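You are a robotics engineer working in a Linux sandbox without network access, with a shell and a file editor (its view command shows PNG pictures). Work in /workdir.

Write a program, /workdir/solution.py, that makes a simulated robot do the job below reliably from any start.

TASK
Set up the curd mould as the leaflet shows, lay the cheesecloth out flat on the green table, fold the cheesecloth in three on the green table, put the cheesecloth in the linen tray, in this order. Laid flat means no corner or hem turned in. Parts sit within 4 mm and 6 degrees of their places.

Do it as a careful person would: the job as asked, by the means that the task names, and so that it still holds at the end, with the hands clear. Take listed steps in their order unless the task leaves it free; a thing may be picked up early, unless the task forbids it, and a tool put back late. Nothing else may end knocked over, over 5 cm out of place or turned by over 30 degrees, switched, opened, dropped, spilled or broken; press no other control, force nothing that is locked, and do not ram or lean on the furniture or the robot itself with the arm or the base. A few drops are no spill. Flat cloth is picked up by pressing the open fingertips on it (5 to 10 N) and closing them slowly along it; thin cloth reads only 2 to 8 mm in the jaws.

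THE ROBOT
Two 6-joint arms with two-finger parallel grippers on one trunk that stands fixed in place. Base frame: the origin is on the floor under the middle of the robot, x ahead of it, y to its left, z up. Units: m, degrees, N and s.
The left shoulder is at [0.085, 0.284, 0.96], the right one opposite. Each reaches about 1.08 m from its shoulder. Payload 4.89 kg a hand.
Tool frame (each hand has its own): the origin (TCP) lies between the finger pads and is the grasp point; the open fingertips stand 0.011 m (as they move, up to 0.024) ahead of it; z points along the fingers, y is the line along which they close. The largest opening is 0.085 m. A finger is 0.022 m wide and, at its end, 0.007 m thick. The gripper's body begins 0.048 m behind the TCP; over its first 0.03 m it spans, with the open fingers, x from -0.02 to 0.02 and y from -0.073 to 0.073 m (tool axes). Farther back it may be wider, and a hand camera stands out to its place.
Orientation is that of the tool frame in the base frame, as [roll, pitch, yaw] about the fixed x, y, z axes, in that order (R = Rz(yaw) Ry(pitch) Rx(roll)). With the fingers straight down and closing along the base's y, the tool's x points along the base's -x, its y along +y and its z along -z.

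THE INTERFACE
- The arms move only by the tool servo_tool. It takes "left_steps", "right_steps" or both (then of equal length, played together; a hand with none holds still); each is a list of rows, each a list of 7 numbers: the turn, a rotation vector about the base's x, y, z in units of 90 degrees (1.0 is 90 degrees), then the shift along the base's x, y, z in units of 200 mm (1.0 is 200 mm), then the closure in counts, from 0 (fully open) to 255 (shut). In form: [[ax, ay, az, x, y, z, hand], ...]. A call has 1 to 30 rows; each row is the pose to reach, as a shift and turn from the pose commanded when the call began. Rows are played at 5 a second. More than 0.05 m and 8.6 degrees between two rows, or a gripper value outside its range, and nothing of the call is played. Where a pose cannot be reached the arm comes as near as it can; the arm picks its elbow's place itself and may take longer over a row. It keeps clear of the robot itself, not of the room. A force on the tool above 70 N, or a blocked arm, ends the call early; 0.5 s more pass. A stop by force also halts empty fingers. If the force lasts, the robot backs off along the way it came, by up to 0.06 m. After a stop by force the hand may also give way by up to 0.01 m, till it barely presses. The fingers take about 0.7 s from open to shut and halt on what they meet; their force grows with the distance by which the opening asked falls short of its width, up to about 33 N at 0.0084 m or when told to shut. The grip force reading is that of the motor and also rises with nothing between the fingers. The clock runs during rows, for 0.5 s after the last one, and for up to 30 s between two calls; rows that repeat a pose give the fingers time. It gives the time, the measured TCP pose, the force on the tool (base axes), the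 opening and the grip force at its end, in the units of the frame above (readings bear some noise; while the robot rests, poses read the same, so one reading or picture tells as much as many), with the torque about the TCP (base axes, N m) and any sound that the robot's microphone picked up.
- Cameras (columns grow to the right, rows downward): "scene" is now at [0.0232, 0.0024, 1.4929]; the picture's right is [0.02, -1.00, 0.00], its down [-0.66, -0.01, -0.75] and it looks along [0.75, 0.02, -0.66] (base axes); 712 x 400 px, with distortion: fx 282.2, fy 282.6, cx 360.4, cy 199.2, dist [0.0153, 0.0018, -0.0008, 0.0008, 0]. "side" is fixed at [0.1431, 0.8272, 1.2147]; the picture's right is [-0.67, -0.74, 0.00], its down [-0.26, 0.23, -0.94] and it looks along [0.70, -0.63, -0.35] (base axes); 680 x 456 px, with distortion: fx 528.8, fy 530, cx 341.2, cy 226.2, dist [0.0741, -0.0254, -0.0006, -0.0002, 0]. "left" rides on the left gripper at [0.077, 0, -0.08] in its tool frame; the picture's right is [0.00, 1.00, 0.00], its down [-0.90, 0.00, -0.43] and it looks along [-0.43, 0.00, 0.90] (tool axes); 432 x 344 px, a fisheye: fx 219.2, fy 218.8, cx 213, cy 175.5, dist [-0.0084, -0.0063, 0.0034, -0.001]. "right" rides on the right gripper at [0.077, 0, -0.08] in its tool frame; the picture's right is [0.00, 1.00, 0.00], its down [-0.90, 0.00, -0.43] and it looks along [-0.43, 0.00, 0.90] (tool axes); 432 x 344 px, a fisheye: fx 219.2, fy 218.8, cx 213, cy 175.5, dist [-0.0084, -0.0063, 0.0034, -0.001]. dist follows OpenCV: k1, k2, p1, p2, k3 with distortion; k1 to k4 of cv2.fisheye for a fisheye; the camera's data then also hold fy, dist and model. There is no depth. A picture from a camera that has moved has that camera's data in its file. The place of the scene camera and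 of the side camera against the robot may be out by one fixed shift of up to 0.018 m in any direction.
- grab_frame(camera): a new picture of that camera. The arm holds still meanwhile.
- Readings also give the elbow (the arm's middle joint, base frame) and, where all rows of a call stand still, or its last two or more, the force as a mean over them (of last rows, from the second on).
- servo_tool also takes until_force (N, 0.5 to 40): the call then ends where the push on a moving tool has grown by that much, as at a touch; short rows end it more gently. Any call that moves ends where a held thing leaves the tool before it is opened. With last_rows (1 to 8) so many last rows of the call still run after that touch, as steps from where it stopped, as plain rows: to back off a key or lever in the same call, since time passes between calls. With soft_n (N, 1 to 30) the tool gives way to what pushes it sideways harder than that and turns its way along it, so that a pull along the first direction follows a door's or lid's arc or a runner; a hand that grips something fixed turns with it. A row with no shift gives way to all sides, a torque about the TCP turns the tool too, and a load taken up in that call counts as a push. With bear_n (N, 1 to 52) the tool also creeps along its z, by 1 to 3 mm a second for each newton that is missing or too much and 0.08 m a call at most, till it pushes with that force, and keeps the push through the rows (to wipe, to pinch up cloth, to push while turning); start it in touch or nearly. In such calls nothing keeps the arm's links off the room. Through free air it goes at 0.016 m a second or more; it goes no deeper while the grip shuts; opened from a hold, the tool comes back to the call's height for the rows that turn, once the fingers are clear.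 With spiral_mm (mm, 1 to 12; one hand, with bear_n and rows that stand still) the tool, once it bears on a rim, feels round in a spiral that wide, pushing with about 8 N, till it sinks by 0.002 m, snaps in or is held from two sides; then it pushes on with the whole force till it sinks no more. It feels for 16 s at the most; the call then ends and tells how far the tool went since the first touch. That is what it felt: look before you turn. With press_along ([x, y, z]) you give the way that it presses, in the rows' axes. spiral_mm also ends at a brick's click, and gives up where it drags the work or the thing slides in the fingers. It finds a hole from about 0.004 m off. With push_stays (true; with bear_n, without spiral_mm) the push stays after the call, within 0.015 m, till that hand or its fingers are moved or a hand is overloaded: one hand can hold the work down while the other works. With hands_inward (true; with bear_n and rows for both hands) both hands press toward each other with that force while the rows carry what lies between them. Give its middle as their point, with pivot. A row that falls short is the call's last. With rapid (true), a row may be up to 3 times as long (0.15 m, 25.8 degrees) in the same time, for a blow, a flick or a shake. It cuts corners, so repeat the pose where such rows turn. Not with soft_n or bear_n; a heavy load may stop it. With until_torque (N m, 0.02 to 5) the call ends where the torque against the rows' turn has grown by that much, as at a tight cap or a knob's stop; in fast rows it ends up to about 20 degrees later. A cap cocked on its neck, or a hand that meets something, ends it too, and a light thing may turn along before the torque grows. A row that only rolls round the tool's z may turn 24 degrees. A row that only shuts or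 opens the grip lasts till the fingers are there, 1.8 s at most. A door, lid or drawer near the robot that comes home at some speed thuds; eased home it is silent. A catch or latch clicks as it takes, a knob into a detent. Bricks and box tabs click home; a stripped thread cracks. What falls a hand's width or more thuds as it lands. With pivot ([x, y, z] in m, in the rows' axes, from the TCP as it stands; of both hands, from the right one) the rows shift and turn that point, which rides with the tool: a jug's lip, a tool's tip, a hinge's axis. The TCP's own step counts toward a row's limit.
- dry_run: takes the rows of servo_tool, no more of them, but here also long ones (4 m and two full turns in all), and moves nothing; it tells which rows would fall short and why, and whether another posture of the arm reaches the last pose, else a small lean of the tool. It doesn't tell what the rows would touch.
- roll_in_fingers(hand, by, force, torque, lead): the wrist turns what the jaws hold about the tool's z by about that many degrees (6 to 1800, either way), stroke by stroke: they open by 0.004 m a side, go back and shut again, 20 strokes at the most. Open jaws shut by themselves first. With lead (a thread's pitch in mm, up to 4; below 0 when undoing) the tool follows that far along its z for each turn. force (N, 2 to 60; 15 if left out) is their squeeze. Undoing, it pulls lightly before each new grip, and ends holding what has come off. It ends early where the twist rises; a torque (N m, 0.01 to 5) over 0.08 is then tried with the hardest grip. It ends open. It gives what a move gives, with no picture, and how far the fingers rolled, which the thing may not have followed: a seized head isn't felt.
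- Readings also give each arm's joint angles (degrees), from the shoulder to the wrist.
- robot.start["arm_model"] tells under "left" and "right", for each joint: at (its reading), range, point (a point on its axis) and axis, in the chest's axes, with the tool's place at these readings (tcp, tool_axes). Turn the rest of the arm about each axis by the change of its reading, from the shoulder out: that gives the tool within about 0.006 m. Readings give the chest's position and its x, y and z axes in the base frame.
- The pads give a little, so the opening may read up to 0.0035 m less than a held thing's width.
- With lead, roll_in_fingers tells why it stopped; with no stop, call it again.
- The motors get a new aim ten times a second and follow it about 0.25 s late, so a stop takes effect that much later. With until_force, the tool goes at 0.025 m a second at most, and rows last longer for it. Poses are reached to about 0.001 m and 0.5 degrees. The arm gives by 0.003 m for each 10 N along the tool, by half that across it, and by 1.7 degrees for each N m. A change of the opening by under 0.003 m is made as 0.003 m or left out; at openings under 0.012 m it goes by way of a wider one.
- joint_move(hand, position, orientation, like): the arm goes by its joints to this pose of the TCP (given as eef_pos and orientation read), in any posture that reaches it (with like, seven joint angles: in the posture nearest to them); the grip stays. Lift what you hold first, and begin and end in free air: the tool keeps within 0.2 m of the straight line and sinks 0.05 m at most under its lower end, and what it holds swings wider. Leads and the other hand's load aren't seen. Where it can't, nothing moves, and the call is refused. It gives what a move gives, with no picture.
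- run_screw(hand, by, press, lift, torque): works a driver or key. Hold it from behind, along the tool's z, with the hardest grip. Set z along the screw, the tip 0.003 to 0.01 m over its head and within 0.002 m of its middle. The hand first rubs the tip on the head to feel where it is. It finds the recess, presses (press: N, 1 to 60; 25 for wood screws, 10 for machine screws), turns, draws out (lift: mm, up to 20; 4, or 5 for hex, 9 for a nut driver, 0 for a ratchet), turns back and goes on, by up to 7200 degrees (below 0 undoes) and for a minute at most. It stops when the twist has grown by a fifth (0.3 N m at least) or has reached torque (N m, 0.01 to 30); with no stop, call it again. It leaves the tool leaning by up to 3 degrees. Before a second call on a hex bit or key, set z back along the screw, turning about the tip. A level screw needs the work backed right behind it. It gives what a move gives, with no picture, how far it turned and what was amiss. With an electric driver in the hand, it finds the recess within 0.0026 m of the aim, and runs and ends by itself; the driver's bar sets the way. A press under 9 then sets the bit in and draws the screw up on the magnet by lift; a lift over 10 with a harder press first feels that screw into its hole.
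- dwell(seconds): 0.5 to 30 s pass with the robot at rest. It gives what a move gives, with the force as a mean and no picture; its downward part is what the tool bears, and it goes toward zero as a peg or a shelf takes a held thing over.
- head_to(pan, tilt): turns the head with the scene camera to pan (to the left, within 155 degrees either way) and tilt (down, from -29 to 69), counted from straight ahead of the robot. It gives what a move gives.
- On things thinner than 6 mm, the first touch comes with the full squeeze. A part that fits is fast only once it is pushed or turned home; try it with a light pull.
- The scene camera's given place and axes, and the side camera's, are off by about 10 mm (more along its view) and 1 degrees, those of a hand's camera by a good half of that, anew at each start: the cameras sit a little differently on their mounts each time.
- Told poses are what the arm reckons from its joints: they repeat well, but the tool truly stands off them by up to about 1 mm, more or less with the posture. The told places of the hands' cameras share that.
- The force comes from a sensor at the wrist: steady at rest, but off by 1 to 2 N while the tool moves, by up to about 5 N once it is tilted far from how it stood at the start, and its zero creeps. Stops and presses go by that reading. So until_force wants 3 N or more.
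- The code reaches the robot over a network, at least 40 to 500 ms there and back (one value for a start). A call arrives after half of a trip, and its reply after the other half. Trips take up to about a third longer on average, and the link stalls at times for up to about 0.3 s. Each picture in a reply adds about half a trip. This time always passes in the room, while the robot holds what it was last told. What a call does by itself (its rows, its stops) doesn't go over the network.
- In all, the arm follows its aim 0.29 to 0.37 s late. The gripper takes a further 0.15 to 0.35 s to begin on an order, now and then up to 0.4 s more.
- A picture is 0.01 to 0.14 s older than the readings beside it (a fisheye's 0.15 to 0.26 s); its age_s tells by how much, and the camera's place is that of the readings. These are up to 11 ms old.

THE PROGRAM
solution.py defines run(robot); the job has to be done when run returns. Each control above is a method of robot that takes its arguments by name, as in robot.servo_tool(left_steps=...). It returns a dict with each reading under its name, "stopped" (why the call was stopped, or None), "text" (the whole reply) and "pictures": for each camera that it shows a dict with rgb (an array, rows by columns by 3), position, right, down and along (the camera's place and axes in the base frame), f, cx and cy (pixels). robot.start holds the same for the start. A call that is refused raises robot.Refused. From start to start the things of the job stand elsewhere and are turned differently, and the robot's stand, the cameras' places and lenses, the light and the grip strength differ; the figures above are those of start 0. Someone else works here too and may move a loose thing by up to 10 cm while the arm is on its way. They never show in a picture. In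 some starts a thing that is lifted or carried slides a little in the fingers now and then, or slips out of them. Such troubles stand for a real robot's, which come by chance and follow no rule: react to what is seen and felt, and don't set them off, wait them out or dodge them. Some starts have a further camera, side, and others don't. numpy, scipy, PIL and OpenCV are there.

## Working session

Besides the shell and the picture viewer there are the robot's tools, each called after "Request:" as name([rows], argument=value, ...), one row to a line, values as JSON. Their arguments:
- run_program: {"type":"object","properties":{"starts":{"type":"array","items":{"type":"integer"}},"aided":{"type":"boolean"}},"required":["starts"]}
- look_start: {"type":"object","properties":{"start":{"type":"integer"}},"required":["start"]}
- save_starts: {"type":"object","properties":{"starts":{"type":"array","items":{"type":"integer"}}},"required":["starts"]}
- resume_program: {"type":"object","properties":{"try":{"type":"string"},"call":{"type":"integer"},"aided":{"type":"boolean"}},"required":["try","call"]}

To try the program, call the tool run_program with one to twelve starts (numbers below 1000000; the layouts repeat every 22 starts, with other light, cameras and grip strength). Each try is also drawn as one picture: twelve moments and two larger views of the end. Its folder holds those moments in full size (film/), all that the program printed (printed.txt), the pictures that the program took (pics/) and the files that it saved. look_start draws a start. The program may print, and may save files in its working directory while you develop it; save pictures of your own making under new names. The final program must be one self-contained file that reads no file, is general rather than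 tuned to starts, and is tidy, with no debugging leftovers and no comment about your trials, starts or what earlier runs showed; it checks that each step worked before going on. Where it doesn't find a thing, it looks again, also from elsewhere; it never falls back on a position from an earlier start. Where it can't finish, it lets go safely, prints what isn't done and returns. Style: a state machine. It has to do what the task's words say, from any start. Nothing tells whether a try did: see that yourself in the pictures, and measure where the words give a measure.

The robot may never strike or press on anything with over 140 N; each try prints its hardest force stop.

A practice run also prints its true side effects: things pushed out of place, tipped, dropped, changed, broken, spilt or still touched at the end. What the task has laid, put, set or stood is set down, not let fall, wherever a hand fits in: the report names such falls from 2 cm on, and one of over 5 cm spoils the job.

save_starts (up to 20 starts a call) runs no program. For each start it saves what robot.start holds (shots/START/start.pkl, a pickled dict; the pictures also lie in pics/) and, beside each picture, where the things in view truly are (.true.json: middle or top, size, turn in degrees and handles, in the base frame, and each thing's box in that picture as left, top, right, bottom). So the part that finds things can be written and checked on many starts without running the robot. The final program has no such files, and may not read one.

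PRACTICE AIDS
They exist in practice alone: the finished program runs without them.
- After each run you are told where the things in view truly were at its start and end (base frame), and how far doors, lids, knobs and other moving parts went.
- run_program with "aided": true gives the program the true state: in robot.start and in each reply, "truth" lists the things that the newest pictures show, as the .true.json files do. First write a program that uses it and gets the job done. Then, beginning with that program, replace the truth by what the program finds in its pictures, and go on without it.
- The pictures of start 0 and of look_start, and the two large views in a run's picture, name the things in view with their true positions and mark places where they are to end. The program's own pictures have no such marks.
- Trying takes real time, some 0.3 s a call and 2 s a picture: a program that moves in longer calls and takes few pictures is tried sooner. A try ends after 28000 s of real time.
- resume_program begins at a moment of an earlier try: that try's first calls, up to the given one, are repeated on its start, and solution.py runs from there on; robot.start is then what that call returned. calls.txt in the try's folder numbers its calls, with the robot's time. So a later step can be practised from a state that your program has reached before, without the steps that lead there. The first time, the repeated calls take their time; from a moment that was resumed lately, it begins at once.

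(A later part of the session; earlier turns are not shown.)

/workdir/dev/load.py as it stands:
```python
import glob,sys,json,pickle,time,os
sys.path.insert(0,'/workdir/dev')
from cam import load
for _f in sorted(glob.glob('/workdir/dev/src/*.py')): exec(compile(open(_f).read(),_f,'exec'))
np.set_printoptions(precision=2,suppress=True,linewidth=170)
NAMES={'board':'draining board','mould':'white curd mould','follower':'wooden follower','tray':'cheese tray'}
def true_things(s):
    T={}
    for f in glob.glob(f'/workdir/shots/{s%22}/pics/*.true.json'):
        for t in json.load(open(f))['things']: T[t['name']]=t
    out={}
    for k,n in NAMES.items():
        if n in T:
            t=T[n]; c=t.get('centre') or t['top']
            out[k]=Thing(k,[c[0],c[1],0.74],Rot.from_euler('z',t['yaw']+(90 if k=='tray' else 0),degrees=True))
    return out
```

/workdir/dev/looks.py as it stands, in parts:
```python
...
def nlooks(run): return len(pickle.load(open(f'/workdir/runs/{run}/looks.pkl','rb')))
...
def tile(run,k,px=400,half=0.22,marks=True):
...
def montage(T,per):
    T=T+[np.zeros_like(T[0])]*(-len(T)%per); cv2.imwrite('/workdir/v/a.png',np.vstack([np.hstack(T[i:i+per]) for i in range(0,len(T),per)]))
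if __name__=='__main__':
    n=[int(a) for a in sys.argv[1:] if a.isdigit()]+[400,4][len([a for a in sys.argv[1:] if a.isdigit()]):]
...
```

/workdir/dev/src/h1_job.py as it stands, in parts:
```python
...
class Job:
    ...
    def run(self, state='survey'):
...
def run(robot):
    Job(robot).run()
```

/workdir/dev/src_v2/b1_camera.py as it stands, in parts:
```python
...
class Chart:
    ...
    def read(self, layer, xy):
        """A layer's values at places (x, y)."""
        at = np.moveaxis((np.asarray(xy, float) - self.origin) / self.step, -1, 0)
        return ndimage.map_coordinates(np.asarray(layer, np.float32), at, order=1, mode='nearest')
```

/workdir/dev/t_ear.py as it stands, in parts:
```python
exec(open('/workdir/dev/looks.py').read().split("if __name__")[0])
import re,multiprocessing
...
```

Request:
run_program(starts=[20,21,66,67,70,73,74,76,78,80,81,85], aided=true)

```text
start 20: the program ran to its end; ended at 1023 s after 484 calls; force stops 0; side effects: none; picture: runs/036_start20/film.png
truly, at the start (base frame, m): draining board middle [0.726, 0.187, 0.753], turned -171.0 degrees; white curd mould middle [0.86, 0.367, 0.769], turned -90.0 degrees; wooden follower middle [0.732, 0.429, 0.762], turned 89.0 degrees; cheesecloth middle [0.802, -0.056, 0.761], its own corners [[0.757, -0.042, 0.75], [0.839, -0.132, 0.741], [0.767, 0.016, 0.769], [0.749, 0.016, 0.741]], 20% lying open; green table top [0.875, 0.0, 0.74], turned -90.0 degrees; cheese tray top [0.825, -0.35, 0.746], turned -90.0 degrees; linen tray middle [0.825, -0.35, 0.755], turned -90.0 degrees
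truly, at the end (base frame, m): draining board middle [0.726, 0.187, 0.753], turned -171.0 degrees; white curd mould middle [0.726, 0.187, 0.787], turned -91.0 degrees; wooden follower middle [0.727, 0.186, 0.818], turned 89.0 degrees; cheesecloth middle [0.809, -0.327, 0.754], its own corners [[0.967, -0.353, 0.747], [0.654, -0.344, 0.747], [0.663, -0.28, 0.752], [0.945, -0.299, 0.749]], 29% lying open; green table top [0.875, 0.0, 0.74], turned -90.0 degrees; cheese tray top [0.825, -0.35, 0.746], turned -90.0 degrees; linen tray middle [0.825, -0.35, 0.755], turned -90.0 degrees
m+ in f+ in 18 [x+ c1+] N 19 [x+] T 36 [c2+] T 28 [x+ c0+] E 45 [x+ c1+] E 33 [c0+ x+] N 68 > 73 [c3+ c0+] O 77 > 99 [+ +] F 33(119x325) [+ +] S 43(173x343) 37 [x+] T 34 [x+ x+] E 48 [x+ c3+] N 57 > 61 [x+ x+] N 58 > 71 [c2+ c3+] E 96 > 97 [c2+ c1+] O 80 > 100 [+ +] F 33(111x323) [+ +] S 29(96x343) OK@3063 | done 3 real 3071

start 21: the program ran to its end; ended at 1325 s after 628 calls; force stops 0; side effects: none; picture: runs/036_start21/film.png
truly, at the start (base frame, m): draining board middle [0.741, 0.491, 0.753], turned 3.0 degrees; white curd mould middle [0.877, 0.466, 0.769], turned -92.0 degrees; wooden follower middle [0.837, 0.285, 0.762], turned 59.0 degrees; cheesecloth middle [0.854, 0.06, 0.765], its own corners [[0.814, 0.05, 0.743], [0.869, -0.024, 0.741], [0.8, 0.028, 0.748], [0.834, 0.157, 0.741]], 18% lying open; cheese tray top [0.825, -0.3, 0.746], turned -90.0 degrees; linen tray middle [0.825, -0.3, 0.755], turned -90.0 degrees
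truly, at the end (base frame, m): draining board middle [0.741, 0.491, 0.753], turned 3.0 degrees; white curd mould middle [0.74, 0.492, 0.787], turned -94.0 degrees; wooden follower middle [0.741, 0.492, 0.818], turned 58.0 degrees; cheesecloth middle [0.675, 0.1, 0.735], its own corners [[0.566, -0.032, 0.684], [0.575, 0.257, 0.69], [0.833, 0.249, 0.741], [0.814, -0.057, 0.741]], 82% lying open; green table top [0.875, 0.05, 0.74], turned -90.0 degrees; cheese tray top [0.826, -0.292, 0.746], turned -92.0 degrees; linen tray middle [0.826, -0.292, 0.755], turned -92.0 degrees
Not done: the cheesecloth laid flat
Not done: the cheesecloth folded in three
Not done: the cheesecloth in the tray
m+ in f+ in 16 [c3+ c1+] E 47 [c0+ c1+] N 58 > 65 [c3+ c0+] N 87 > 94 [c2+ c3+] O 79 > 99 [c3+ c0+] O 75 > 99 [+ +] F 32(103x324) [+ +] S 37(127x326) 3 [x+] T 32 [c3+ x+] E 45 [c0+ c1+] N 94 > 98 [c1+ c2+] O 78 > 100 [+ +] F 34(118x322) [+ +] S 36(124x345) 3 [x+] T 24 [x+] T 32 [x+] T 21 [c1+ x+] E 32 [c1+ x+] E 36 [x+ c0+] N 51 [c3+ c0+] E 96 [c3+ c2+] O 84 > 98 [c2+ c1+] O 83 > 100 [c1+ c0+] O | done 0 real 4038

start 66: the program ran to its end; ended at 1476 s after 835 calls; force stops 0; side effects: none; picture: runs/036_start66/film.png
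truly, at the start (base frame, m): draining board middle [0.731, 0.243, 0.753], turned 31.0 degrees; white curd mould middle [0.887, 0.454, 0.769], turned -78.0 degrees; wooden follower middle [0.749, 0.444, 0.762], turned -129.0 degrees; cheesecloth middle [0.844, 0.016, 0.759], its own corners [[0.807, -0.012, 0.741], [0.858, -0.083, 0.742], [0.817, 0.095, 0.758], [0.823, 0.095, 0.741]], 19% lying open; green table top [0.875, 0.05, 0.74], turned -90.0 degrees; cheese tray top [0.825, -0.3, 0.746], turned -90.0 degrees; leaflet middle [1.064, 0.48, 0.873], turned -90.0 degrees; linen tray middle [0.825, -0.3, 0.755], turned -90.0 degrees
truly, at the end (base frame, m): draining board middle [0.731, 0.243, 0.753], turned 31.0 degrees; white curd mould middle [0.731, 0.244, 0.787], turned -79.0 degrees; wooden follower middle [0.731, 0.244, 0.818], turned -128.0 degrees; cheesecloth middle [0.676, -0.005, 0.734], its own corners [[0.572, -0.151, 0.685], [0.818, -0.164, 0.742], [0.829, 0.147, 0.741], [0.575, 0.135, 0.704]], 84% lying open; green table top [0.875, 0.05, 0.74], turned -90.0 degrees; cheese tray top [0.827, -0.299, 0.746], turned -90.0 degrees; linen tray middle [0.827, -0.299, 0.755], turned -90.0 degrees
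Trouble in spread: stopped in row 7 (right hand): the held thing left the tool; the commanded pose is now the measured one
Not done: the cheesecloth laid flat
Not done: the cheesecloth folded in three
Not done: the cheesecloth in the tray
m+ in f+ in 17 [x+ c1+] E 85 [c2+ x+] E 91 > 90 [c2+ c3+] O 76 > 98 [c3+ c0+] O 84 > 98 [c3+ c0+] O 80 > 99 [c2+ c3+] O 77 > 99 [c2+ c3+] O 77 > 100 [+ +] F 38(122x323) [+ +] S 34(121x342) 29 [c2+ c0+] ! T 32 [c2c3+ c0+] E 47 [c2+ x+] E 58 [c2+ c3+] N 85 > 96 [c3+ c0+] O 76 > 95 [c0+ c1+] O 78 > 100 [c3+ c0+] O 77 > 98 [c3+ c0+] O 81 > 99 [c2+ c3+] O 78 > 97 [c2+ c3+] O 76 > 97 [c1+ c2+] O 80 > 99 [c2+ c3+] O 79 > 99 [c1+ c2+] O 78 > 100 [c0+ c1+] O 73 > 101 [c1+ c2+] O 81 > 99 [c0+ c1+] O 76 > 99 [c3+ c0+] O | done 0 real 4119

start 67: the program ran to its end; ended at 1306 s after 594 calls; force stops 0; side effects: none; picture: runs/036_start67/film.png
truly, at the start (base frame, m): draining board middle [0.782, 0.137, 0.753], turned 11.0 degrees; white curd mould middle [0.85, 0.415, 0.769], turned -65.0 degrees; wooden follower middle [0.67, 0.398, 0.762], turned -133.0 degrees; cheesecloth middle [0.842, -0.098, 0.765], its own corners [[0.838, -0.041, 0.744], [0.825, -0.167, 0.742], [0.78, -0.096, 0.745], [0.864, -0.019, 0.741]], 17% lying open; green table top [0.875, -0.1, 0.74], turned -90.0 degrees; cheese tray top [0.825, -0.45, 0.746], turned -90.0 degrees; leaflet middle [1.034, 0.28, 0.873], turned -89.0 degrees
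truly, at the end (base frame, m): draining board middle [0.782, 0.137, 0.753], turned 11.0 degrees; white curd mould middle [0.782, 0.137, 0.787], turned -65.0 degrees; wooden follower middle [0.782, 0.136, 0.818], turned -132.0 degrees; cheesecloth middle [0.747, -0.128, 0.751], its own corners [[0.847, -0.192, 0.741], [0.844, -0.258, 0.741], [0.731, -0.031, 0.759], [0.631, -0.065, 0.74]], 34% lying open; green table top [0.875, -0.1, 0.74], turned -90.0 degrees; cheese tray top [0.825, -0.45, 0.746], turned -90.0 degrees; linen tray middle [0.825, -0.45, 0.755], turned -90.0 degrees
Not done: the cheesecloth laid flat
Not done: the cheesecloth folded in three
Not done: the cheesecloth in the tray
m+ in f+ in 15 [c3+ x+] E 31 [c3+ c1+] N 26 [x+] T 27 [x+ c0c2+] E 57 [c1+ c0+] N 72 > 79 [c2+ c1+] O 77 > 100 [+ +] F 36(120x336) [+ +] S 33(116x337) 24 [x+] T 28 [x+ c1+] E 26 [c2+] T 20 [c1+] T 43 [x+] T 43 [x+ c0+] E 35 [c3+ x+] E 33 [c2- x+] 30 [c2+] T 32 [x+ c0+] E 57 [x+ c0+] N 61 > 76 [c0+ c3+] O 59 > 86 [c3+ c2+] O 80 > 100 [+ +] F 33(105x322) [+ +] S 31(104x342) 26 [x+] T | done 0 real 4113

start 70: the program ran to its end; ended at 1297 s after 662 calls; force stops 0; side effects: none; picture: runs/036_start70/film.png
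truly, at the start (base frame, m): draining board middle [0.828, 0.323, 0.753], turned -127.0 degrees; white curd mould middle [0.892, 0.504, 0.769], turned 167.0 degrees; wooden follower middle [0.745, 0.538, 0.762], turned 129.0 degrees; cheesecloth middle [0.856, 0.017, 0.767], its own corners [[0.807, 0.03, 0.741], [0.848, -0.06, 0.742], [0.791, -0.009, 0.766], [0.813, 0.089, 0.742]], 19% lying open; green table top [0.875, 0.05, 0.74], turned -90.0 degrees; cheese tray top [0.825, -0.3, 0.746], turned -90.0 degrees; linen tray middle [0.825, -0.3, 0.755], turned -90.0 degrees
truly, at the end (base frame, m): draining board middle [0.828, 0.323, 0.753], turned -127.0 degrees; white curd mould middle [0.828, 0.324, 0.787], turned 166.0 degrees; wooden follower middle [0.829, 0.325, 0.818], turned 123.0 degrees; cheesecloth middle [0.672, 0.007, 0.734], its own corners [[0.569, 0.146, 0.686], [0.568, -0.127, 0.688], [0.818, -0.146, 0.741], [0.802, 0.14, 0.741]], 82% lying open; green table top [0.875, 0.05, 0.74], turned -90.0 degrees; cheese tray top [0.825, -0.3, 0.746], turned -90.0 degrees; linen tray middle [0.825, -0.3, 0.755], turned -90.0 degrees
Not done: the cheesecloth laid flat
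Not done: the cheesecloth folded in three
Not done: the cheesecloth in the tray
m+ in f+ NOTIN f+ in 18 [x+] T 28 [x+ c2c3+] E 48 [x+ c2+] N 55 [x+ c2+] E 92 [c0+ c1+] O 73 > 94 [c0+ c1+] O 78 > 100 [+ +] F 40(133x325) 40 [c0+ c3+] E 41 [c0+ c2+] E 31 [x+ c2+] E 35 [x+] T 31 [x+ c2+] E 32 [c0+] T 37 [c2+ c3+] E 66 [c2+ c1+] N 81 > 85 [c1+ c0+] O 77 > 99 [+ +] F 34(111x322) [+ +] S 33(106x349) 23 [c0+ x-] 27 [c0+ x+] E 42 [c2+ x+] N 63 > 65 [c1+ c2+] N 85 > 86 [c1+ c2+] O 76 > 98 [c0+ c1+] O | done 0 real 4111

start 73: the program ran to its end; ended at 1194 s after 598 calls; force stops 0; side effects: none; picture: runs/036_start73/film.png
truly, at the start (base frame, m): draining board middle [0.801, 0.2, 0.753], turned 104.0 degrees; white curd mould middle [0.894, 0.427, 0.769], turned -74.0 degrees; wooden follower middle [0.703, 0.457, 0.762], turned -18.0 degrees; cheesecloth middle [0.809, -0.016, 0.765], its own corners [[0.764, 0.0, 0.741], [0.803, -0.107, 0.741], [0.758, 0.011, 0.766], [0.833, 0.073, 0.741]], 17% lying open; cheese tray top [0.825, -0.35, 0.746], turned -90.0 degrees; linen tray middle [0.825, -0.35, 0.755], turned -90.0 degrees
truly, at the end (base frame, m): draining board middle [0.801, 0.2, 0.753], turned 105.0 degrees; white curd mould middle [0.801, 0.2, 0.787], turned -76.0 degrees; wooden follower middle [0.802, 0.2, 0.818], turned -18.0 degrees; cheesecloth middle [0.653, -0.087, 0.759], its own corners [[0.632, -0.048, 0.764], [0.71, -0.091, 0.741], [0.747, -0.059, 0.746], [0.64, -0.033, 0.754]], 19% lying open; green table top [0.875, 0.0, 0.74], turned -90.0 degrees; cheese tray top [0.825, -0.35, 0.746], turned -90.0 degrees; linen tray middle [0.825, -0.35, 0.755], turned -90.0 degrees
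Not done: the cheesecloth laid flat
Not done: the cheesecloth folded in three
Not done: the cheesecloth in the tray
m+ in f+ in 16 [x+ c1+] N 24 [c0+ c1+] E 62 [x+ c3+] N 72 > 79 [c3+ c2+] O 77 > 99 [+ +] F 31(102x328) [+ +] S 33(108x355) 31 [c3+] T 31 [x+ c0+] E 28 [x+ c0+] E 26 [c3+ c0+] E 26 [c2+] T 19 [x+ x+] E 40 [c0+ x+] N 72 [c3+ c0+] O 63 > 89 [c2+ c3+] O 69 > 99 [c1+ c2+] O 78 > 100 [+ +] F 33(116x323) [+ +] S 34(114x355) 33 [x-] 32 [c0+] T 29 [c0+ x+] E 36 [c3+ x+] E 36 [c3+ x+] E 43 [x+ c2+] fail T | done 0 real 4091

start 74: the program ran to its end; ended at 1289 s after 584 calls; force stops 0; side effects: none; picture: runs/036_start74/film.png
truly, at the start (base frame, m): draining board middle [0.773, 0.402, 0.753], turned 50.0 degrees; white curd mould middle [0.832, 0.68, 0.769], turned -151.0 degrees; wooden follower middle [0.691, 0.604, 0.762], turned -159.0 degrees; cheesecloth middle [0.807, 0.15, 0.766], its own corners [[0.764, 0.149, 0.75], [0.845, 0.08, 0.741], [0.748, 0.16, 0.762], [0.753, 0.228, 0.741]], 17% lying open; green table top [0.875, 0.2, 0.74], turned -90.0 degrees; cheese tray top [0.825, -0.15, 0.746], turned -90.0 degrees; linen tray middle [0.825, -0.15, 0.755], turned -90.0 degrees
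truly, at the end (base frame, m): draining board middle [0.773, 0.402, 0.753], turned 50.0 degrees; white curd mould middle [0.774, 0.402, 0.787], turned -151.0 degrees; wooden follower middle [0.775, 0.402, 0.818], turned -159.0 degrees; cheesecloth middle [0.677, 0.112, 0.742], its own corners [[0.571, -0.021, 0.737], [0.564, 0.254, 0.708], [0.842, 0.255, 0.746], [0.788, -0.029, 0.755]], 83% lying open; green table top [0.875, 0.2, 0.74], turned -90.0 degrees; cheese tray top [0.825, -0.15, 0.746], turned -90.0 degrees
Not done: the cheesecloth laid flat
Not done: the cheesecloth folded in three
Not done: the cheesecloth in the tray
m+ in f+ in 15 [x+ x+] N 38 [c0+] T 41 [c2+] T 29 [c3+ c2+] E 80 > 81 [c3+ c0+] O 81 > 99 [+ +] F 34(117x325) [+ +] S 34(137x326) 36 [x+] T 41 [c2+ c0+] E 40 [c2+] T 29 [c0+ x+] E 45 [c1+] T 31 [c0+ c2+] E 47 [c0+] T 26 [x+] T 20 [c0+] T 28 [x+ x+] E 44 [c2+ c3+] E 23 [c2+] T 27 [c0+ x+] N 26 [c0+ x+] E 37 [c0+] T 40 [c1+ c3+] E 38 [c0+ c3+] N 85 > 92 [c1+ c0+] O | done 0 real 4037

start 76: the program ran to its end; ended at 1333 s after 593 calls; force stops 0; side effects: none; picture: runs/036_start76/film.png
truly, at the start (base frame, m): draining board middle [0.76, 0.181, 0.753], turned 87.0 degrees; white curd mould middle [0.833, 0.452, 0.769], turned 98.0 degrees; wooden follower middle [0.691, 0.371, 0.762], turned 96.0 degrees; cheesecloth middle [0.851, 0.013, 0.765], its own corners [[0.804, 0.02, 0.743], [0.867, -0.08, 0.743], [0.795, 0.008, 0.757], [0.838, 0.106, 0.741]], 18% lying open; cheese tray top [0.825, -0.35, 0.746], turned -90.0 degrees; linen tray middle [0.825, -0.35, 0.755], turned -90.0 degrees
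truly, at the end (base frame, m): draining board middle [0.76, 0.181, 0.753], turned 87.0 degrees; white curd mould middle [0.759, 0.182, 0.787], turned 96.0 degrees; wooden follower middle [0.76, 0.183, 0.818], turned 96.0 degrees; cheesecloth middle [0.662, -0.072, 0.746], its own corners [[0.643, 0.084, 0.76], [0.753, 0.047, 0.741], [0.738, -0.236, 0.742], [0.668, -0.21, 0.759]], 54% lying open; green table top [0.875, 0.0, 0.74], turned -90.0 degrees; cheese tray top [0.825, -0.35, 0.746], turned -90.0 degrees; linen tray middle [0.825, -0.35, 0.755], turned -90.0 degrees
Not done: the cheesecloth laid flat
Not done: the cheesecloth folded in three
Not done: the cheesecloth in the tray
m+ in f+ in 16 [x+ x+] N 24 [c3+] T 30 [x+ x+] E 68 [x+ x+] O 53 [c0+ x+] N 52 [x+ x+] N 44 [c3+] T 25 [x+ x+] E 59 [c1+ x+] N 73 > 80 [x+ c3+] O 59 > 98 [+ +] F 37(122x322) [+ +] S 33(118x321) OK@2268 29 [c0+] T 39 [c0+ c3+] E 71 [c0+ c1+] O 80 > 98 [c1+ c2+] O 75 > 99 [c0+ c1+] O 76 > 89 [c3+ c0+] O 82 > 98 [c0+ c1+] O 77 > 100 [+ +] F 37(119x325) [+ +] S 33(111x332) 26 [c1+ x+] N | done 0 real 4030

start 78: the program ran to its end; ended at 1491 s after 857 calls; force stops 0; side effects: none; picture: runs/036_start78/film.png
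truly, at the start (base frame, m): draining board middle [0.868, 0.191, 0.753], turned 169.0 degrees; white curd mould middle [0.681, 0.229, 0.769], turned -74.0 degrees; wooden follower middle [0.771, 0.368, 0.762], turned -155.0 degrees; cheesecloth middle [0.822, -0.112, 0.758], its own corners [[0.761, -0.142, 0.741], [0.81, -0.218, 0.741], [0.831, -0.026, 0.761], [0.809, -0.027, 0.741]], 22% lying open; green table top [0.875, -0.1, 0.74], turned -90.0 degrees; cheese tray top [0.825, -0.45, 0.746], turned -90.0 degrees
truly, at the end (base frame, m): draining board middle [0.868, 0.191, 0.753], turned 169.0 degrees; white curd mould middle [0.868, 0.191, 0.787], turned -72.0 degrees; wooden follower middle [0.869, 0.191, 0.818], turned -154.0 degrees; cheesecloth middle [0.742, -0.139, 0.741], its own corners [[0.856, 0.045, 0.741], [0.56, -0.022, 0.741], [0.621, -0.316, 0.741], [0.916, -0.255, 0.741]], 100% lying open; green table top [0.875, -0.1, 0.74], turned -90.0 degrees; cheese tray top [0.825, -0.45, 0.746], turned -90.0 degrees; linen tray middle [0.825, -0.45, 0.755], turned -90.0 degrees
Not done: the cheesecloth laid flat
Not done: the cheesecloth folded in three
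Not done: the cheesecloth in the tray
m+ in f+ in 20 [x+ c1+] E 71 [c0+ c1+] O 78 > 99 [c1+ c2+] O 81 > 100 [c2+ c3+] O 80 > 99 [c3+ c0+] O 80 > 99 [c3+ c0+] O 79 > 99 [c2+ c3+] O 77 > 99 [c2+ c3+] O 82 > 98 [c2+ c3+] O 81 > 99 [c3+ c0+] O 80 > 99 [c3+ c0+] O 82 > 98 [c3+ c0+] O 78 > 96 [c0+ c1+] O 84 > 98 [c0+ c1+] O 80 > 98 [c0+ c1+] O 75 > 98 [c1+ c2+] O 86 > 99 [c2+ c3+] O 83 > 98 [c3+ c0+] O 77 > 97 [c0+ c1+] O 81 > 97 [c3+ c0+] O 81 > 98 [c3+ c0+] O 77 > 99 [c3+ c0+] O 77 > 98 [c0+ c1+] O 81 > 97 [c1+ c2+] O 78 > | done 0 real 4039

start 80: the program ran to its end; ended at 144 s after 76 calls; force stops 0; side effects: none; picture: runs/036_start80/film.png
truly, at the start (base frame, m): draining board middle [0.721, 0.244, 0.753], turned 109.0 degrees; white curd mould middle [0.881, 0.366, 0.769], turned 167.0 degrees; wooden follower middle [0.658, 0.414, 0.762], turned 109.0 degrees; cheesecloth middle [0.857, 0.0, 0.759], its own corners [[0.801, -0.007, 0.741], [0.882, -0.084, 0.741], [0.875, 0.108, 0.746], [0.814, 0.073, 0.741]], 23% lying open; green table top [0.875, 0.0, 0.74], turned -90.0 degrees; cheese tray top [0.825, -0.35, 0.746], turned -90.0 degrees
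truly, at the end (base frame, m): draining board middle [0.721, 0.244, 0.753], turned 109.0 degrees; white curd mould middle [0.881, 0.366, 0.769], turned 167.0 degrees; wooden follower middle [0.658, 0.414, 0.762], turned 109.0 degrees; cheesecloth middle [0.857, 0.0, 0.759], its own corners [[0.801, -0.007, 0.741], [0.882, -0.084, 0.741], [0.875, 0.108, 0.746], [0.814, 0.073, 0.741]], 23% lying open; green table top [0.875, 0.0, 0.74], turned -90.0 degrees; cheese tray top [0.825, -0.35, 0.746], turned -90.0 degrees; linen tray middle [0.825, -0.35, 0.755], turned -90.0 degrees
Trouble in survey: the board
Trouble in survey: the board
Trouble in survey: the board
Not done: the curd mould set up
Not done: the cheesecloth laid flat
Not done: the cheesecloth folded in three
Not done: the cheesecloth in the tray
! ! ! | done 0 real 219

start 81: the program ran to its end; ended at 1408 s after 771 calls; force stops 0; side effects: none; picture: runs/036_start81/film.png
truly, at the start (base frame, m): draining board middle [0.806, 0.179, 0.753], turned -15.0 degrees; white curd mould middle [0.856, 0.431, 0.769], turned 173.0 degrees; wooden follower middle [0.707, 0.385, 0.762], turned -94.0 degrees; cheesecloth middle [0.842, -0.088, 0.764], its own corners [[0.789, -0.104, 0.741], [0.857, -0.169, 0.744], [0.784, -0.119, 0.77], [0.845, 0.001, 0.741]], 20% lying open; cheese tray top [0.825, -0.4, 0.746], turned -90.0 degrees
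truly, at the end (base frame, m): draining board middle [0.806, 0.179, 0.753], turned -15.0 degrees; white curd mould middle [0.807, 0.18, 0.787], turned 173.0 degrees; wooden follower middle [0.807, 0.181, 0.818], turned -95.0 degrees; cheesecloth middle [0.647, -0.11, 0.749], its own corners [[0.72, -0.092, 0.743], [0.644, -0.196, 0.754], [0.654, 0.006, 0.742], [0.738, -0.013, 0.755]], 34% lying open; green table top [0.875, -0.05, 0.74], turned -90.0 degrees; cheese tray top [0.825, -0.4, 0.746], turned -90.0 degrees; linen tray middle [0.825, -0.4, 0.755], turned -90.0 degrees
Not done: the cheesecloth laid flat
Not done: the cheesecloth folded in three
Not done: the cheesecloth in the tray
m+ in f+ in 19 [x+ c1+] E 47 [c3+ c0+] N 93 > 95 [c2+ c1+] E 98 [c2+ c3+] O 81 > 98 [c1+ c2+] O 82 > 97 [c0+ c1+] O 70 > 99 [c0+ c1+] O 81 > 96 [c1+ c2+] O 78 > 95 [c0+ c1+] O 86 > 99 [c0+ c1+] O 82 > 96 [c3+ c0+] O 77 > 98 [c0+ c1+] O 76 > 96 [c1+ c2+] O 77 > 98 [c2+ x+] O 71 > 100 [x+ c2+] O 80 > 97 [c2+ x+] O 72 > 99 [c3+ c0+] O 78 > 99 [c2+ c3+] O 76 > 100 [c3+ c0+] O 79 > 100 [c2+ c3+] fail T 46 [c2+ c0+] E 39 [x+ x+] E 48 [x+] T 30 [x+ x+] N | done 0 real 4022

start 85: the program ran to its end; ended at 1504 s after 730 calls; force stops 0; side effects: none; picture: runs/036_start85/film.png
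truly, at the start (base frame, m): draining board middle [0.834, 0.163, 0.753], turned -82.0 degrees; white curd mould middle [0.824, 0.439, 0.769], turned 77.0 degrees; wooden follower middle [0.683, 0.345, 0.762], turned 118.0 degrees; cheesecloth middle [0.818, -0.101, 0.764], its own corners [[0.765, -0.089, 0.741], [0.817, -0.182, 0.741], [0.765, -0.113, 0.775], [0.819, -0.005, 0.741]], 17% lying open; green table top [0.875, -0.1, 0.74], turned -90.0 degrees; cheese tray top [0.825, -0.45, 0.746], turned -90.0 degrees; leaflet middle [1.051, 0.348, 0.873], turned -91.0 degrees; linen tray middle [0.825, -0.45, 0.755], turned -90.0 degrees
truly, at the end (base frame, m): draining board middle [0.834, 0.163, 0.753], turned -82.0 degrees; white curd mould middle [0.834, 0.164, 0.787], turned 76.0 degrees; wooden follower middle [0.834, 0.164, 0.818], turned 118.0 degrees; cheesecloth middle [0.816, -0.4, 0.754], its own corners [[0.659, -0.363, 0.758], [0.69, -0.432, 0.747], [0.981, -0.427, 0.747], [0.948, -0.357, 0.782]], 33% lying open; green table top [0.875, -0.1, 0.74], turned -90.0 degrees; cheese tray top [0.825, -0.45, 0.746], turned -90.0 degrees; linen tray middle [0.825, -0.45, 0.755], turned -90.0 degrees
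Not done: the cheesecloth in the tray
m+ in f+ in 16 [c3+ c2+] N 20 [c3+ c1+] E 39 [c0+ x+] N 77 > 90 [c3+ c2+] E 95 [c0+ c1+] O 80 > 98 [c0+ c1+] O 80 > 98 [+ +] F 37(121x322) [+ +] S 55(178x347) 60 [x+ c2-] 52 [x+] T 27 [c0+ x+] E 44 [c0+ c1+] N 94 > 97 [c1+ c2+] O 78 > 97 [c2+ c3+] O 79 > 99 [c3+ c0+] O 78 > 99 [c3+ c0+] O 78 > 90 [c2+ c3+] O 85 > 99 [c2+ c3+] O 80 > 98 [c1+ c2+] O 80 > 96 [c1+ c2+] O 73 > 89 [c0+ c1+] O 86 > 98 [c0+ c1+] O 79 > 99 [+ +] F 32(103x321) [+ +] S 34(122x348) | done 2 real 4020
```

```bash
cd /workdir; cat runs/036_start80/log.txt | grep -v '^#' | head -20; ls runs/036_start80/pics | grep png | head -30 | tr '\n' ' '; for s in 78 81 66; do grep LOOK runs/036_start$s/log.txt | awk '$5>0.95' | sed -E 's/folded False//; s/\]\]\).*/]]/' | cut -c1-230 | head -9; done; for s in 20 21 66 67 70 73 74 76 85; do echo $s; grep -h -E 'TRIAL|STRIP' runs/036_start$s/log.txt; done
```

```text
== survey
   calib tray err [0.2 1.4 0.1] tilt 0.0/0 seen 0.99 [-0.232 -0.041 -0.294] [-1.331 -1.085 11.21 ] 0.7401001804854456
== recover
== set_down
== survey
   calib tray err [0.1 1.3 0.2] tilt 0.0/0 seen 0.98 [-0.209 -0.097 -0.052] [-1.678 -0.875 11.664] 0.7402002887761411
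== recover
== set_down
== survey
   calib tray err [ 0.2  1.3 -0.1] tilt 0.0/0 seen 0.98 [-0.2   -0.003 -0.281] [-1.733 -0.909 11.655] 0.739900288776141
== recover
== set_down
== finish
== set_down
SUM ! ! !
000_left.png 000_right.png 000_scene.png 000_side.png 003_right.png 011_right.png 014_right.png 016_right.png 019_right.png 023_left.png 025_left.png 028_left.png 030_left.png 035_right.png 043_right.png 046_right.png 048_right.png 051_right.png 055_left.png 057_left.png 060_left.png 062_left.png 067_right.png 075_right.png 078_right.png 080_right.png 083_right.png 086_left.png 089_left.png 091_left.png    LOOK 3 143_left.png area 0.99 [0.322 0.316] fill 0.97 flat True [214 213 220 219]  (0.99, 0.748, [[0.575, 0.012, 0.741], [0.6, -0.291, 0.743], [0.912, -0.27, 0.744], [0.883, 0.038, 0.745]]
   LOOK 5 180_left.png area 1.00 [0.323 0.318] fill 0.97 flat True [211 210 221 215]  (1.0, 0.752, [[0.882, 0.041, 0.741], [0.58, -0.003, 0.742], [0.616, -0.298, 0.741], [0.922, -0.269, 0.743]]
   LOOK 7 217_left.png area 0.99 [0.322 0.317] fill 0.97 flat True [210 212 217 213]  (1.0, 0.752, [[0.918, -0.268, 0.741], [0.869, 0.039, 0.746], [0.563, -0.001, 0.74], [0.612, -0.302, 0.741]]
   LOOK 9 252_left.png area 0.99 [0.324 0.319] fill 0.96 flat True [207 212 215 217]  (1.0, 0.749, [[0.606, -0.299, 0.741], [0.913, -0.262, 0.741], [0.868, 0.049, 0.741], [0.56, -0.007, 0.737]]
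   LOOK 11 289_left.png area 0.99 [0.321 0.318] fill 0.97 flat True [201 216 214 218]  (0.99, 0.757, [[0.598, -0.289, 0.741], [0.908, -0.271, 0.741], [0.886, 0.044, 0.741], [0.59, -0.029, 0.741]]
   LOOK 13 324_left.png area 0.99 [0.324 0.319] fill 0.96 flat True [209 215 218 215]  (1.0, 0.751, [[0.917, -0.271, 0.741], [0.872, 0.037, 0.741], [0.564, -0.005, 0.742], [0.61, -0.31, 0.741]]
   LOOK 15 360_left.png area 0.98 [0.325 0.316] fill 0.95 flat True [209 205 219 213]  (0.99, 0.753, [[0.919, -0.273, 0.741], [0.872, 0.036, 0.741], [0.561, -0.008, 0.74], [0.614, -0.3, 0.741]]
   LOOK 17 396_left.png area 0.99 [0.323 0.319] fill 0.96 flat True [207 208 218 214]  (1.0, 0.752, [[0.92, -0.272, 0.741], [0.869, 0.036, 0.741], [0.565, -0.013, 0.741], [0.614, -0.306, 0.741]]
   LOOK 19 432_left.png area 0.99 [0.323 0.318] fill 0.96 flat True [205 212 214 212]  (1.0, 0.75, [[0.614, -0.314, 0.741], [0.918, -0.267, 0.741], [0.86, 0.037, 0.742], [0.562, -0.026, 0.737]]
   LOOK 4 164_left.png area 0.98 [0.322 0.316] fill 0.96 flat False [204 211 193 207]  (0.98, 0.754, [[0.637, -0.247, 0.741], [0.929, -0.234, 0.741], [0.939, 0.049, 0.741], [0.644, 0.046, 0.751]]
   LOOK 6 202_left.png area 0.98 [0.319 0.318] fill 0.97 flat True [204 213 202 210]  (0.99, 0.753, [[0.884, -0.258, 0.741], [0.912, 0.042, 0.741], [0.618, 0.078, 0.741], [0.589, -0.203, 0.753]]
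   LOOK 8 239_left.png area 0.97 [0.316 0.322] fill 0.95 flat False [209 204 218 198]  (0.98, 0.755, [[0.921, 0.053, 0.741], [0.617, 0.069, 0.741], [0.571, -0.208, 0.739], [0.864, -0.248, 0.752]]
   LOOK 10 276_left.png area 0.99 [0.318 0.321] fill 0.97 flat True [212 212 214 211]  (1.0, 0.753, [[0.615, 0.084, 0.741], [0.574, -0.215, 0.74], [0.875, -0.255, 0.741], [0.916, 0.044, 0.751]]
   LOOK 12 312_left.png area 0.96 [0.319 0.318] fill 0.94 flat False [196 211 211 213]  (0.99, 0.754, [[0.604, 0.103, 0.741], [0.56, -0.187, 0.733], [0.847, -0.25, 0.741], [0.908, 0.049, 0.75]]
   LOOK 16 384_left.png area 0.99 [0.32 0.32] fill 0.97 flat True [208 213 216 215]  (0.99, 0.754, [[0.614, 0.087, 0.741], [0.579, -0.206, 0.741], [0.871, -0.258, 0.748], [0.922, 0.043, 0.75]]
   LOOK 18 420_left.png area 0.96 [0.319 0.317] fill 0.94 flat False [201 212 198 207]  (0.97, 0.754, [[0.615, 0.095, 0.741], [0.568, -0.191, 0.738], [0.856, -0.251, 0.746], [0.881, 0.043, 0.741]]
   LOOK 20 454_left.png area 0.98 [0.317 0.319] fill 0.97 flat False [213 197 218 195]  (0.97, 0.756, [[0.608, -0.245, 0.741], [0.893, -0.223, 0.741], [0.923, 0.056, 0.741], [0.629, 0.021, 0.741]]
   LOOK 22 491_left.png area 0.96 [0.321 0.319] fill 0.94 flat False [192 217 194 213]  (0.99, 0.756, [[0.624, 0.124, 0.741], [0.562, -0.158, 0.726], [0.837, -0.256, 0.741], [0.883, 0.035, 0.741]]
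   LOOK 5 180_left.png area 0.98 [0.32 0.32] fill 0.95 flat False [216 219 187 208]  (0.98, 0.751, [[0.907, -0.181, 0.741], [0.874, 0.072, 0.741], [0.617, 0.139, 0.741], [0.59, -0.16, 0.741]]
   LOOK 7 217_left.png area 0.98 [0.321 0.319] fill 0.96 flat False [205 215 191 212]  (0.99, 0.755, [[0.614, -0.189, 0.741], [0.874, -0.131, 0.741], [0.897, 0.139, 0.741], [0.599, 0.107, 0.741]]
   LOOK 9 253_left.png area 0.99 [0.321 0.319] fill 0.97 flat True [218 216 217 208]  (1.0, 0.751, [[0.572, -0.153, 0.74], [0.883, -0.177, 0.741], [0.908, 0.137, 0.741], [0.602, 0.147, 0.741]]
   LOOK 11 288_left.png area 0.99 [0.315 0.324] fill 0.97 flat True [206 222 206 217]  (1.0, 0.752, [[0.907, -0.175, 0.741], [0.888, 0.116, 0.741], [0.593, 0.14, 0.741], [0.596, -0.159, 0.741]]
   LOOK 13 323_left.png area 1.00 [0.319 0.323] fill 0.97 flat True [205 222 205 218]  (1.0, 0.752, [[0.904, -0.181, 0.741], [0.896, 0.115, 0.741], [0.606, 0.15, 0.741], [0.595, -0.147, 0.746]]
   LOOK 21 468_left.png area 0.96 [0.314 0.32 ] fill 0.95 flat False [213 205 209 203]  (0.97, 0.752, [[0.91, -0.158, 0.741], [0.885, 0.117, 0.741], [0.597, 0.132, 0.741], [0.61, -0.171, 0.741]]
   LOOK 25 536_left.png area 1.00 [0.321 0.321] fill 0.97 flat True [213 213 220 211]  (1.0, 0.751, [[0.584, 0.114, 0.741], [0.604, -0.184, 0.741], [0.918, -0.172, 0.741], [0.889, 0.136, 0.741]]
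   LOOK 27 570_left.png area 0.98 [0.323 0.319] fill 0.95 flat True [208 218 204 219]  (1.0, 0.758, [[0.603, -0.206, 0.75], [0.89, -0.155, 0.741], [0.872, 0.141, 0.741], [0.564, 0.092, 0.743]]
   LOOK 29 605_left.png area 0.99 [0.322 0.319] fill 0.96 flat True [212 210 216 217]  (1.0, 0.753, [[0.606, -0.194, 0.748], [0.914, -0.172, 0.741], [0.879, 0.14, 0.741], [0.572, 0.099, 0.739]]
20
   STRIP L 0.325 W 0.119 hems [ 0 19 19  6] z [1 1 9 2] top 0.773
TRIAL 11 0.072 0
   STRIP L 0.344 W 0.174 hems [20 57 79 39] z [ 7  7 40  7] top 0.783
   STRIP L 0.324 W 0.111 hems [ 1 11 17  1] z [11  1  6  2] top 0.773
TRIAL 24 0.06 0
   STRIP L 0.343 W 0.097 hems [23 30 13  8] z [ 7  7 12  9] top 0.778
21
   STRIP L 0.325 W 0.103 hems [ 4 10 23  2] z [ 1  3 15 24] top 0.772
TRIAL 11 0.06 -3
   STRIP L 0.327 W 0.128 hems [-1 12 18 11] z [ 7  9  9 14] top 0.771
   STRIP L 0.322 W 0.119 hems [16 19 40 17] z [ 3 31  1  1] top 0.771
TRIAL 20 0.072 -3
   STRIP L 0.346 W 0.124 hems [ 3 15 30 12] z [46 31  9  7] top 0.792
66
   STRIP L 0.324 W 0.123 hems [ 3 19 11  3] z [1 2 2 7] top 0.765
TRIAL 15 0.072 0
   STRIP L 0.342 W 0.121 hems [ 4  8 42 24] z [ 7 17 26  7] top 0.785
67
   STRIP L 0.337 W 0.120 hems [36 43 15 14] z [ 1  1  1 26] top 0.777
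TRIAL 10 0.072 0
   STRIP L 0.338 W 0.117 hems [56 76 26 22] z [ 7  6 15 38] top 0.789
   STRIP L 0.322 W 0.106 hems [ 9 10 17 12] z [ 4 11  1 12] top 0.770
TRIAL 29 0.072 0
   STRIP L 0.342 W 0.105 hems [23 47 16  7] z [20 20  7 24] top 0.779
70
   STRIP L 0.322 W 0.112 hems [16 32 22 16] z [ 1 15  2  3] top 0.761
TRIAL 23 0.072 0
   STRIP L 0.350 W 0.107 hems [ 5 20 68 31] z [ 7 31 19  7] top 0.771
73
   STRIP L 0.329 W 0.103 hems [ 7  8 12  7] z [16  1  1  4] top 0.768
TRIAL 8 0.072 0
   STRIP L 0.355 W 0.109 hems [ 7 11 23 13] z [ 8  7  7 21] top 0.777
   STRIP L 0.324 W 0.116 hems [21 27 34 19] z [20 17  5  3] top 0.760
TRIAL 24 0.072 0
   STRIP L 0.356 W 0.114 hems [10 17 39 22] z [25 25  9 20] top 0.771
74
   STRIP L 0.325 W 0.117 hems [ 4 22 31 22] z [ 1  1 22  3] top 0.774
TRIAL 9 0.06 -3
   STRIP L 0.327 W 0.137 hems [73 84  8  2] z [13  7 17  8] top 0.803
76
   STRIP L 0.322 W 0.122 hems [ 5  6 22  0] z [ 1 26  2  5] top 0.766
TRIAL 14 0.072 -3
   STRIP L 0.322 W 0.118 hems [-1 14 33 24] z [ 7 45  9 11] top 0.785
   STRIP L 0.326 W 0.120 hems [ 3 11 25 -1] z [ 5 21  1 15] top 0.765
TRIAL 29 0.072 0
   STRIP L 0.332 W 0.112 hems [ 0 11 30  9] z [31 16  7 12] top 0.777
85
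   STRIP L 0.322 W 0.122 hems [ 5  6 37 10] z [ 3  1  1 14] top 0.771
TRIAL 11 0.06 -3
   STRIP L 0.347 W 0.178 hems [80 89 40 18] z [14  1  1 42] top 0.784
   STRIP L 0.321 W 0.103 hems [ 6  6 21 13] z [ 5  1  1 14] top 0.776
TRIAL 39 0.06 -3
   STRIP L 0.349 W 0.123 hems [36 36 16 15] z [18  7  7 42] top 0.782
```

```bash
cd /workdir; grep -A9 -B1 -m2 '== slide' runs/036_start78/log.txt | cut -c1-250; python dev/looks.py 036_start78:2,3,4,5,6,7 036_start81:11,12,21,22 300 5
```

```text
   LOOK 2 127_left.png area 0.78 [0.312 0.257] fill 0.97 flat False [197 194 196 198] folded False (0.83, 0.75, [[0.563, 0.017, 0.699], [0.57, -0.277, 0.684], [0.821, -0.292, 0.747], [0.833, 0.01, 0.75]]) c3(0.83,0.01 h8 a89 l0.81) c2(0.82,-0.29 h6 a
== slide
#110 t=193 r=479 n12  L [0.8097, -0.0096, 0.8147] F[0.1, 0.1, 0.8] w0.0392 g0 R [0.7997, -0.2693, 0.8149] F[0.7, -0.3, 0.1] w0.0400 g0 
#111 t=195 r=480 n3  L [0.8101, -0.0094, 0.7706] F[-0.1, 0.1, 0.9] w0.0392 g0 R [0.8002, -0.2688, 0.7708] F[0.8, -0.2, 0.3] w0.0400 g0 
#112 t=196 r=485 n5 bear_n L [0.8099, -0.0095, 0.7663] F[0.1, 0.3, 0.7] w0.0392 g0 R [0.7996, -0.2686, 0.7647] F[0.5, -0.1, 0.7] w0.0400 g0 
#113 t=199 r=493 n8 bear_n L [0.8981, 0.0141, 0.7638] F[-0.9, -0.3, 3.4] w0.0396 g1 R [0.8896, -0.2472, 0.7647] F[-0.4, -0.8, 2.1] w0.0400 g1 
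#114 t=200 r=495 n2  L [0.8984, 0.0145, 0.8218] F[0.4, 0.0, -0.2] w0.0392 g0 R [0.8896, -0.2472, 0.823] F[0.6, 0.1, -0.5] w0.0400 g0 
== check_cloth
#115 t=203 r=498 n11  L [0.8832, -0.0024, 0.9348] F[0.2, 0.3, 0.2] w0.0853 g0 R [0.8865, -0.2239, 0.9352] F[0.3, -0.1, -0.3] w0.0853 g0 
#118 t=205 r=504 n8  L [0.7068, -0.0037, 0.9347] F[0.3, 0.1, 0.6] w0.0853 g0 R [0.7068, -0.2238, 0.9343] F[0.3, -0.2, -0.1] w0.0853 g0 
#121 t=208 r=510 n7  L [0.7774, -0.0037, 1.0549] F[-0.1, 0.1, 0.4] w0.0853 g0 R [0.7771, -0.2241, 1.0549] F[0.1, -0.3, -0.5] w0.0853 g0 
--
   LOOK 4 165_left.png area 0.81 [0.316 0.257] fill 0.99 flat False [200 199 194 199] folded False (0.86, 0.748, [[0.83, 0.032, 0.741], [0.575, 0.022, 0.691], [0.568, -0.262, 0.69], [0.83, -0.276, 0.747]]) c3(0.83,-0.28 h6 a86 l0.68) c2(0.58,-0.28 h2
== slide
#143 t=253 r=651 n12  L [0.8051, 0.0106, 0.8143] F[0.2, 0.0, 0.9] w0.0400 g0 R [0.8084, -0.2524, 0.8154] F[0.5, 0.0, 0.0] w0.0396 g0 
#144 t=254 r=654 n3  L [0.8053, 0.0103, 0.771] F[0.0, 0.1, 0.8] w0.0400 g0 R [0.8087, -0.2525, 0.77] F[0.1, -0.1, 0.0] w0.0396 g0 
#145 t=256 r=658 n5 bear_n L [0.8053, 0.0104, 0.7672] F[0.0, 0.3, 0.7] w0.0400 g0 R [0.8083, -0.2527, 0.7648] F[0.2, 0.1, 0.6] w0.0396 g0 
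#146 t=258 r=666 n8 bear_n L [0.8931, 0.0178, 0.7643] F[-1.3, -0.5, 4.4] w0.0404 g1 R [0.8981, -0.2468, 0.7646] F[-0.5, -0.4, 3.4] w0.0396 g1 
#147 t=259 r=670 n2  L [0.8934, 0.0178, 0.8221] F[-0.2, 0.1, -0.3] w0.0400 g0 R [0.8988, -0.2469, 0.8234] F[1.0, 0.1, -0.6] w0.0396 g0 
== check_cloth
#148 t=262 r=673 n11  L [0.8829, -0.0026, 0.9348] F[0.2, 0.3, 0.0] w0.0853 g0 R [0.8868, -0.2243, 0.9349] F[0.8, -0.3, -0.5] w0.0853 g0 
#151 t=265 r=679 n8  L [0.7071, -0.0036, 0.9344] F[0.7, 0.0, 0.6] w0.0853 g0 R [0.7068, -0.2242, 0.9341] F[0.6, 0.1, 0.0] w0.0853 g0 
#154 t=268 r=685 n7  L [0.777, -0.0043, 1.0547] F[0.1, 0.3, 0.1] w0.0853 g0 R [0.7765, -0.2235, 1.0551] F[0.2, 0.0, -0.3] w0.0853 g0 
```

View /workdir/v/a.png

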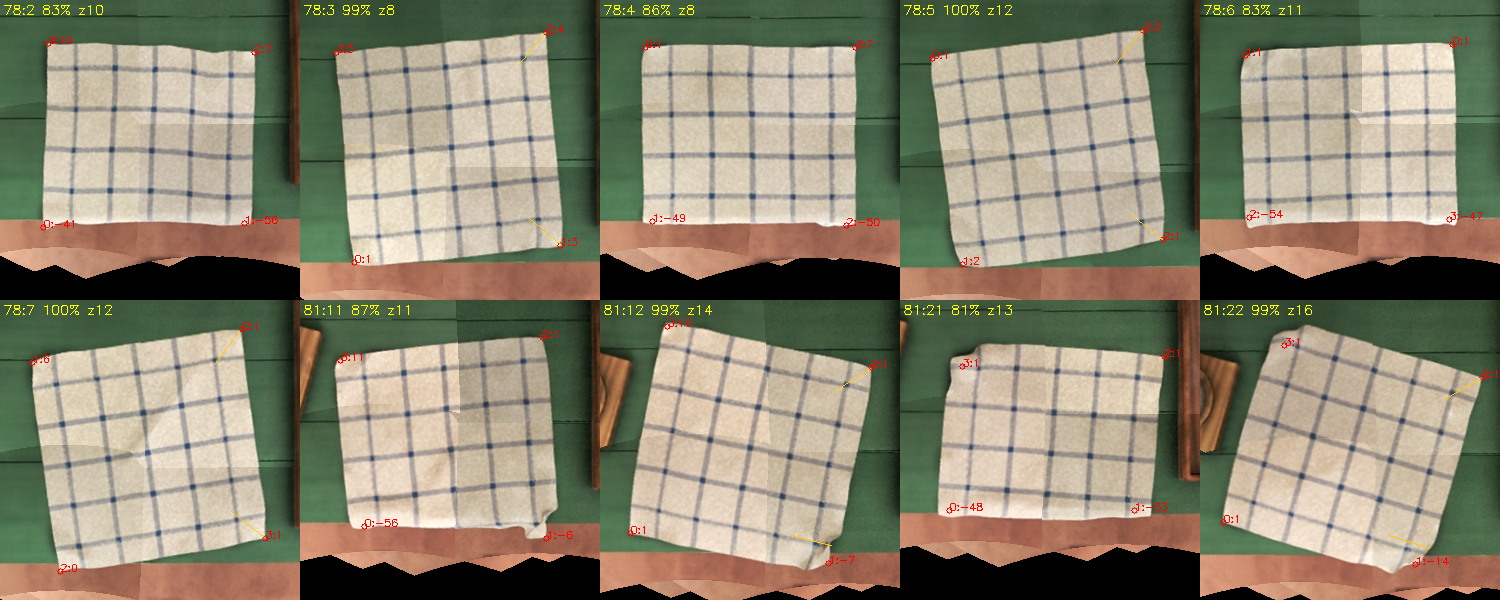

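```bash
cd /workdir; cat > dev/t_tray.py <<'E'
exec(open('/workdir/dev/looks.py').read().split("if __name__")[0])
import re
T=[]
for d in sorted(glob.glob('runs/'+sys.argv[1]+'_start*')):
    for l in open(d+'/log.txt'):
        if l.startswith('TRIAL'):
            k=int(l.split()[1]); run=d[5:]
            if k>=nlooks(run): continue
            pair=[]
            for j in (k-1,k):
                im=tile(run,j,380,0.21)[:,105:275].copy(); pair.append(im)
            cv2.putText(pair[0],run[9:]+':'+' '.join(l.split()[1:]),(3,14),0,0.45,(0,255,255)); T.append(np.hstack(pair))
a=int(sys.argv[2]) if len(sys.argv)>2 else 0
montage(T[a:a+15],5)
E
python dev/t_tray.py 036
```

```text
(no output)
```

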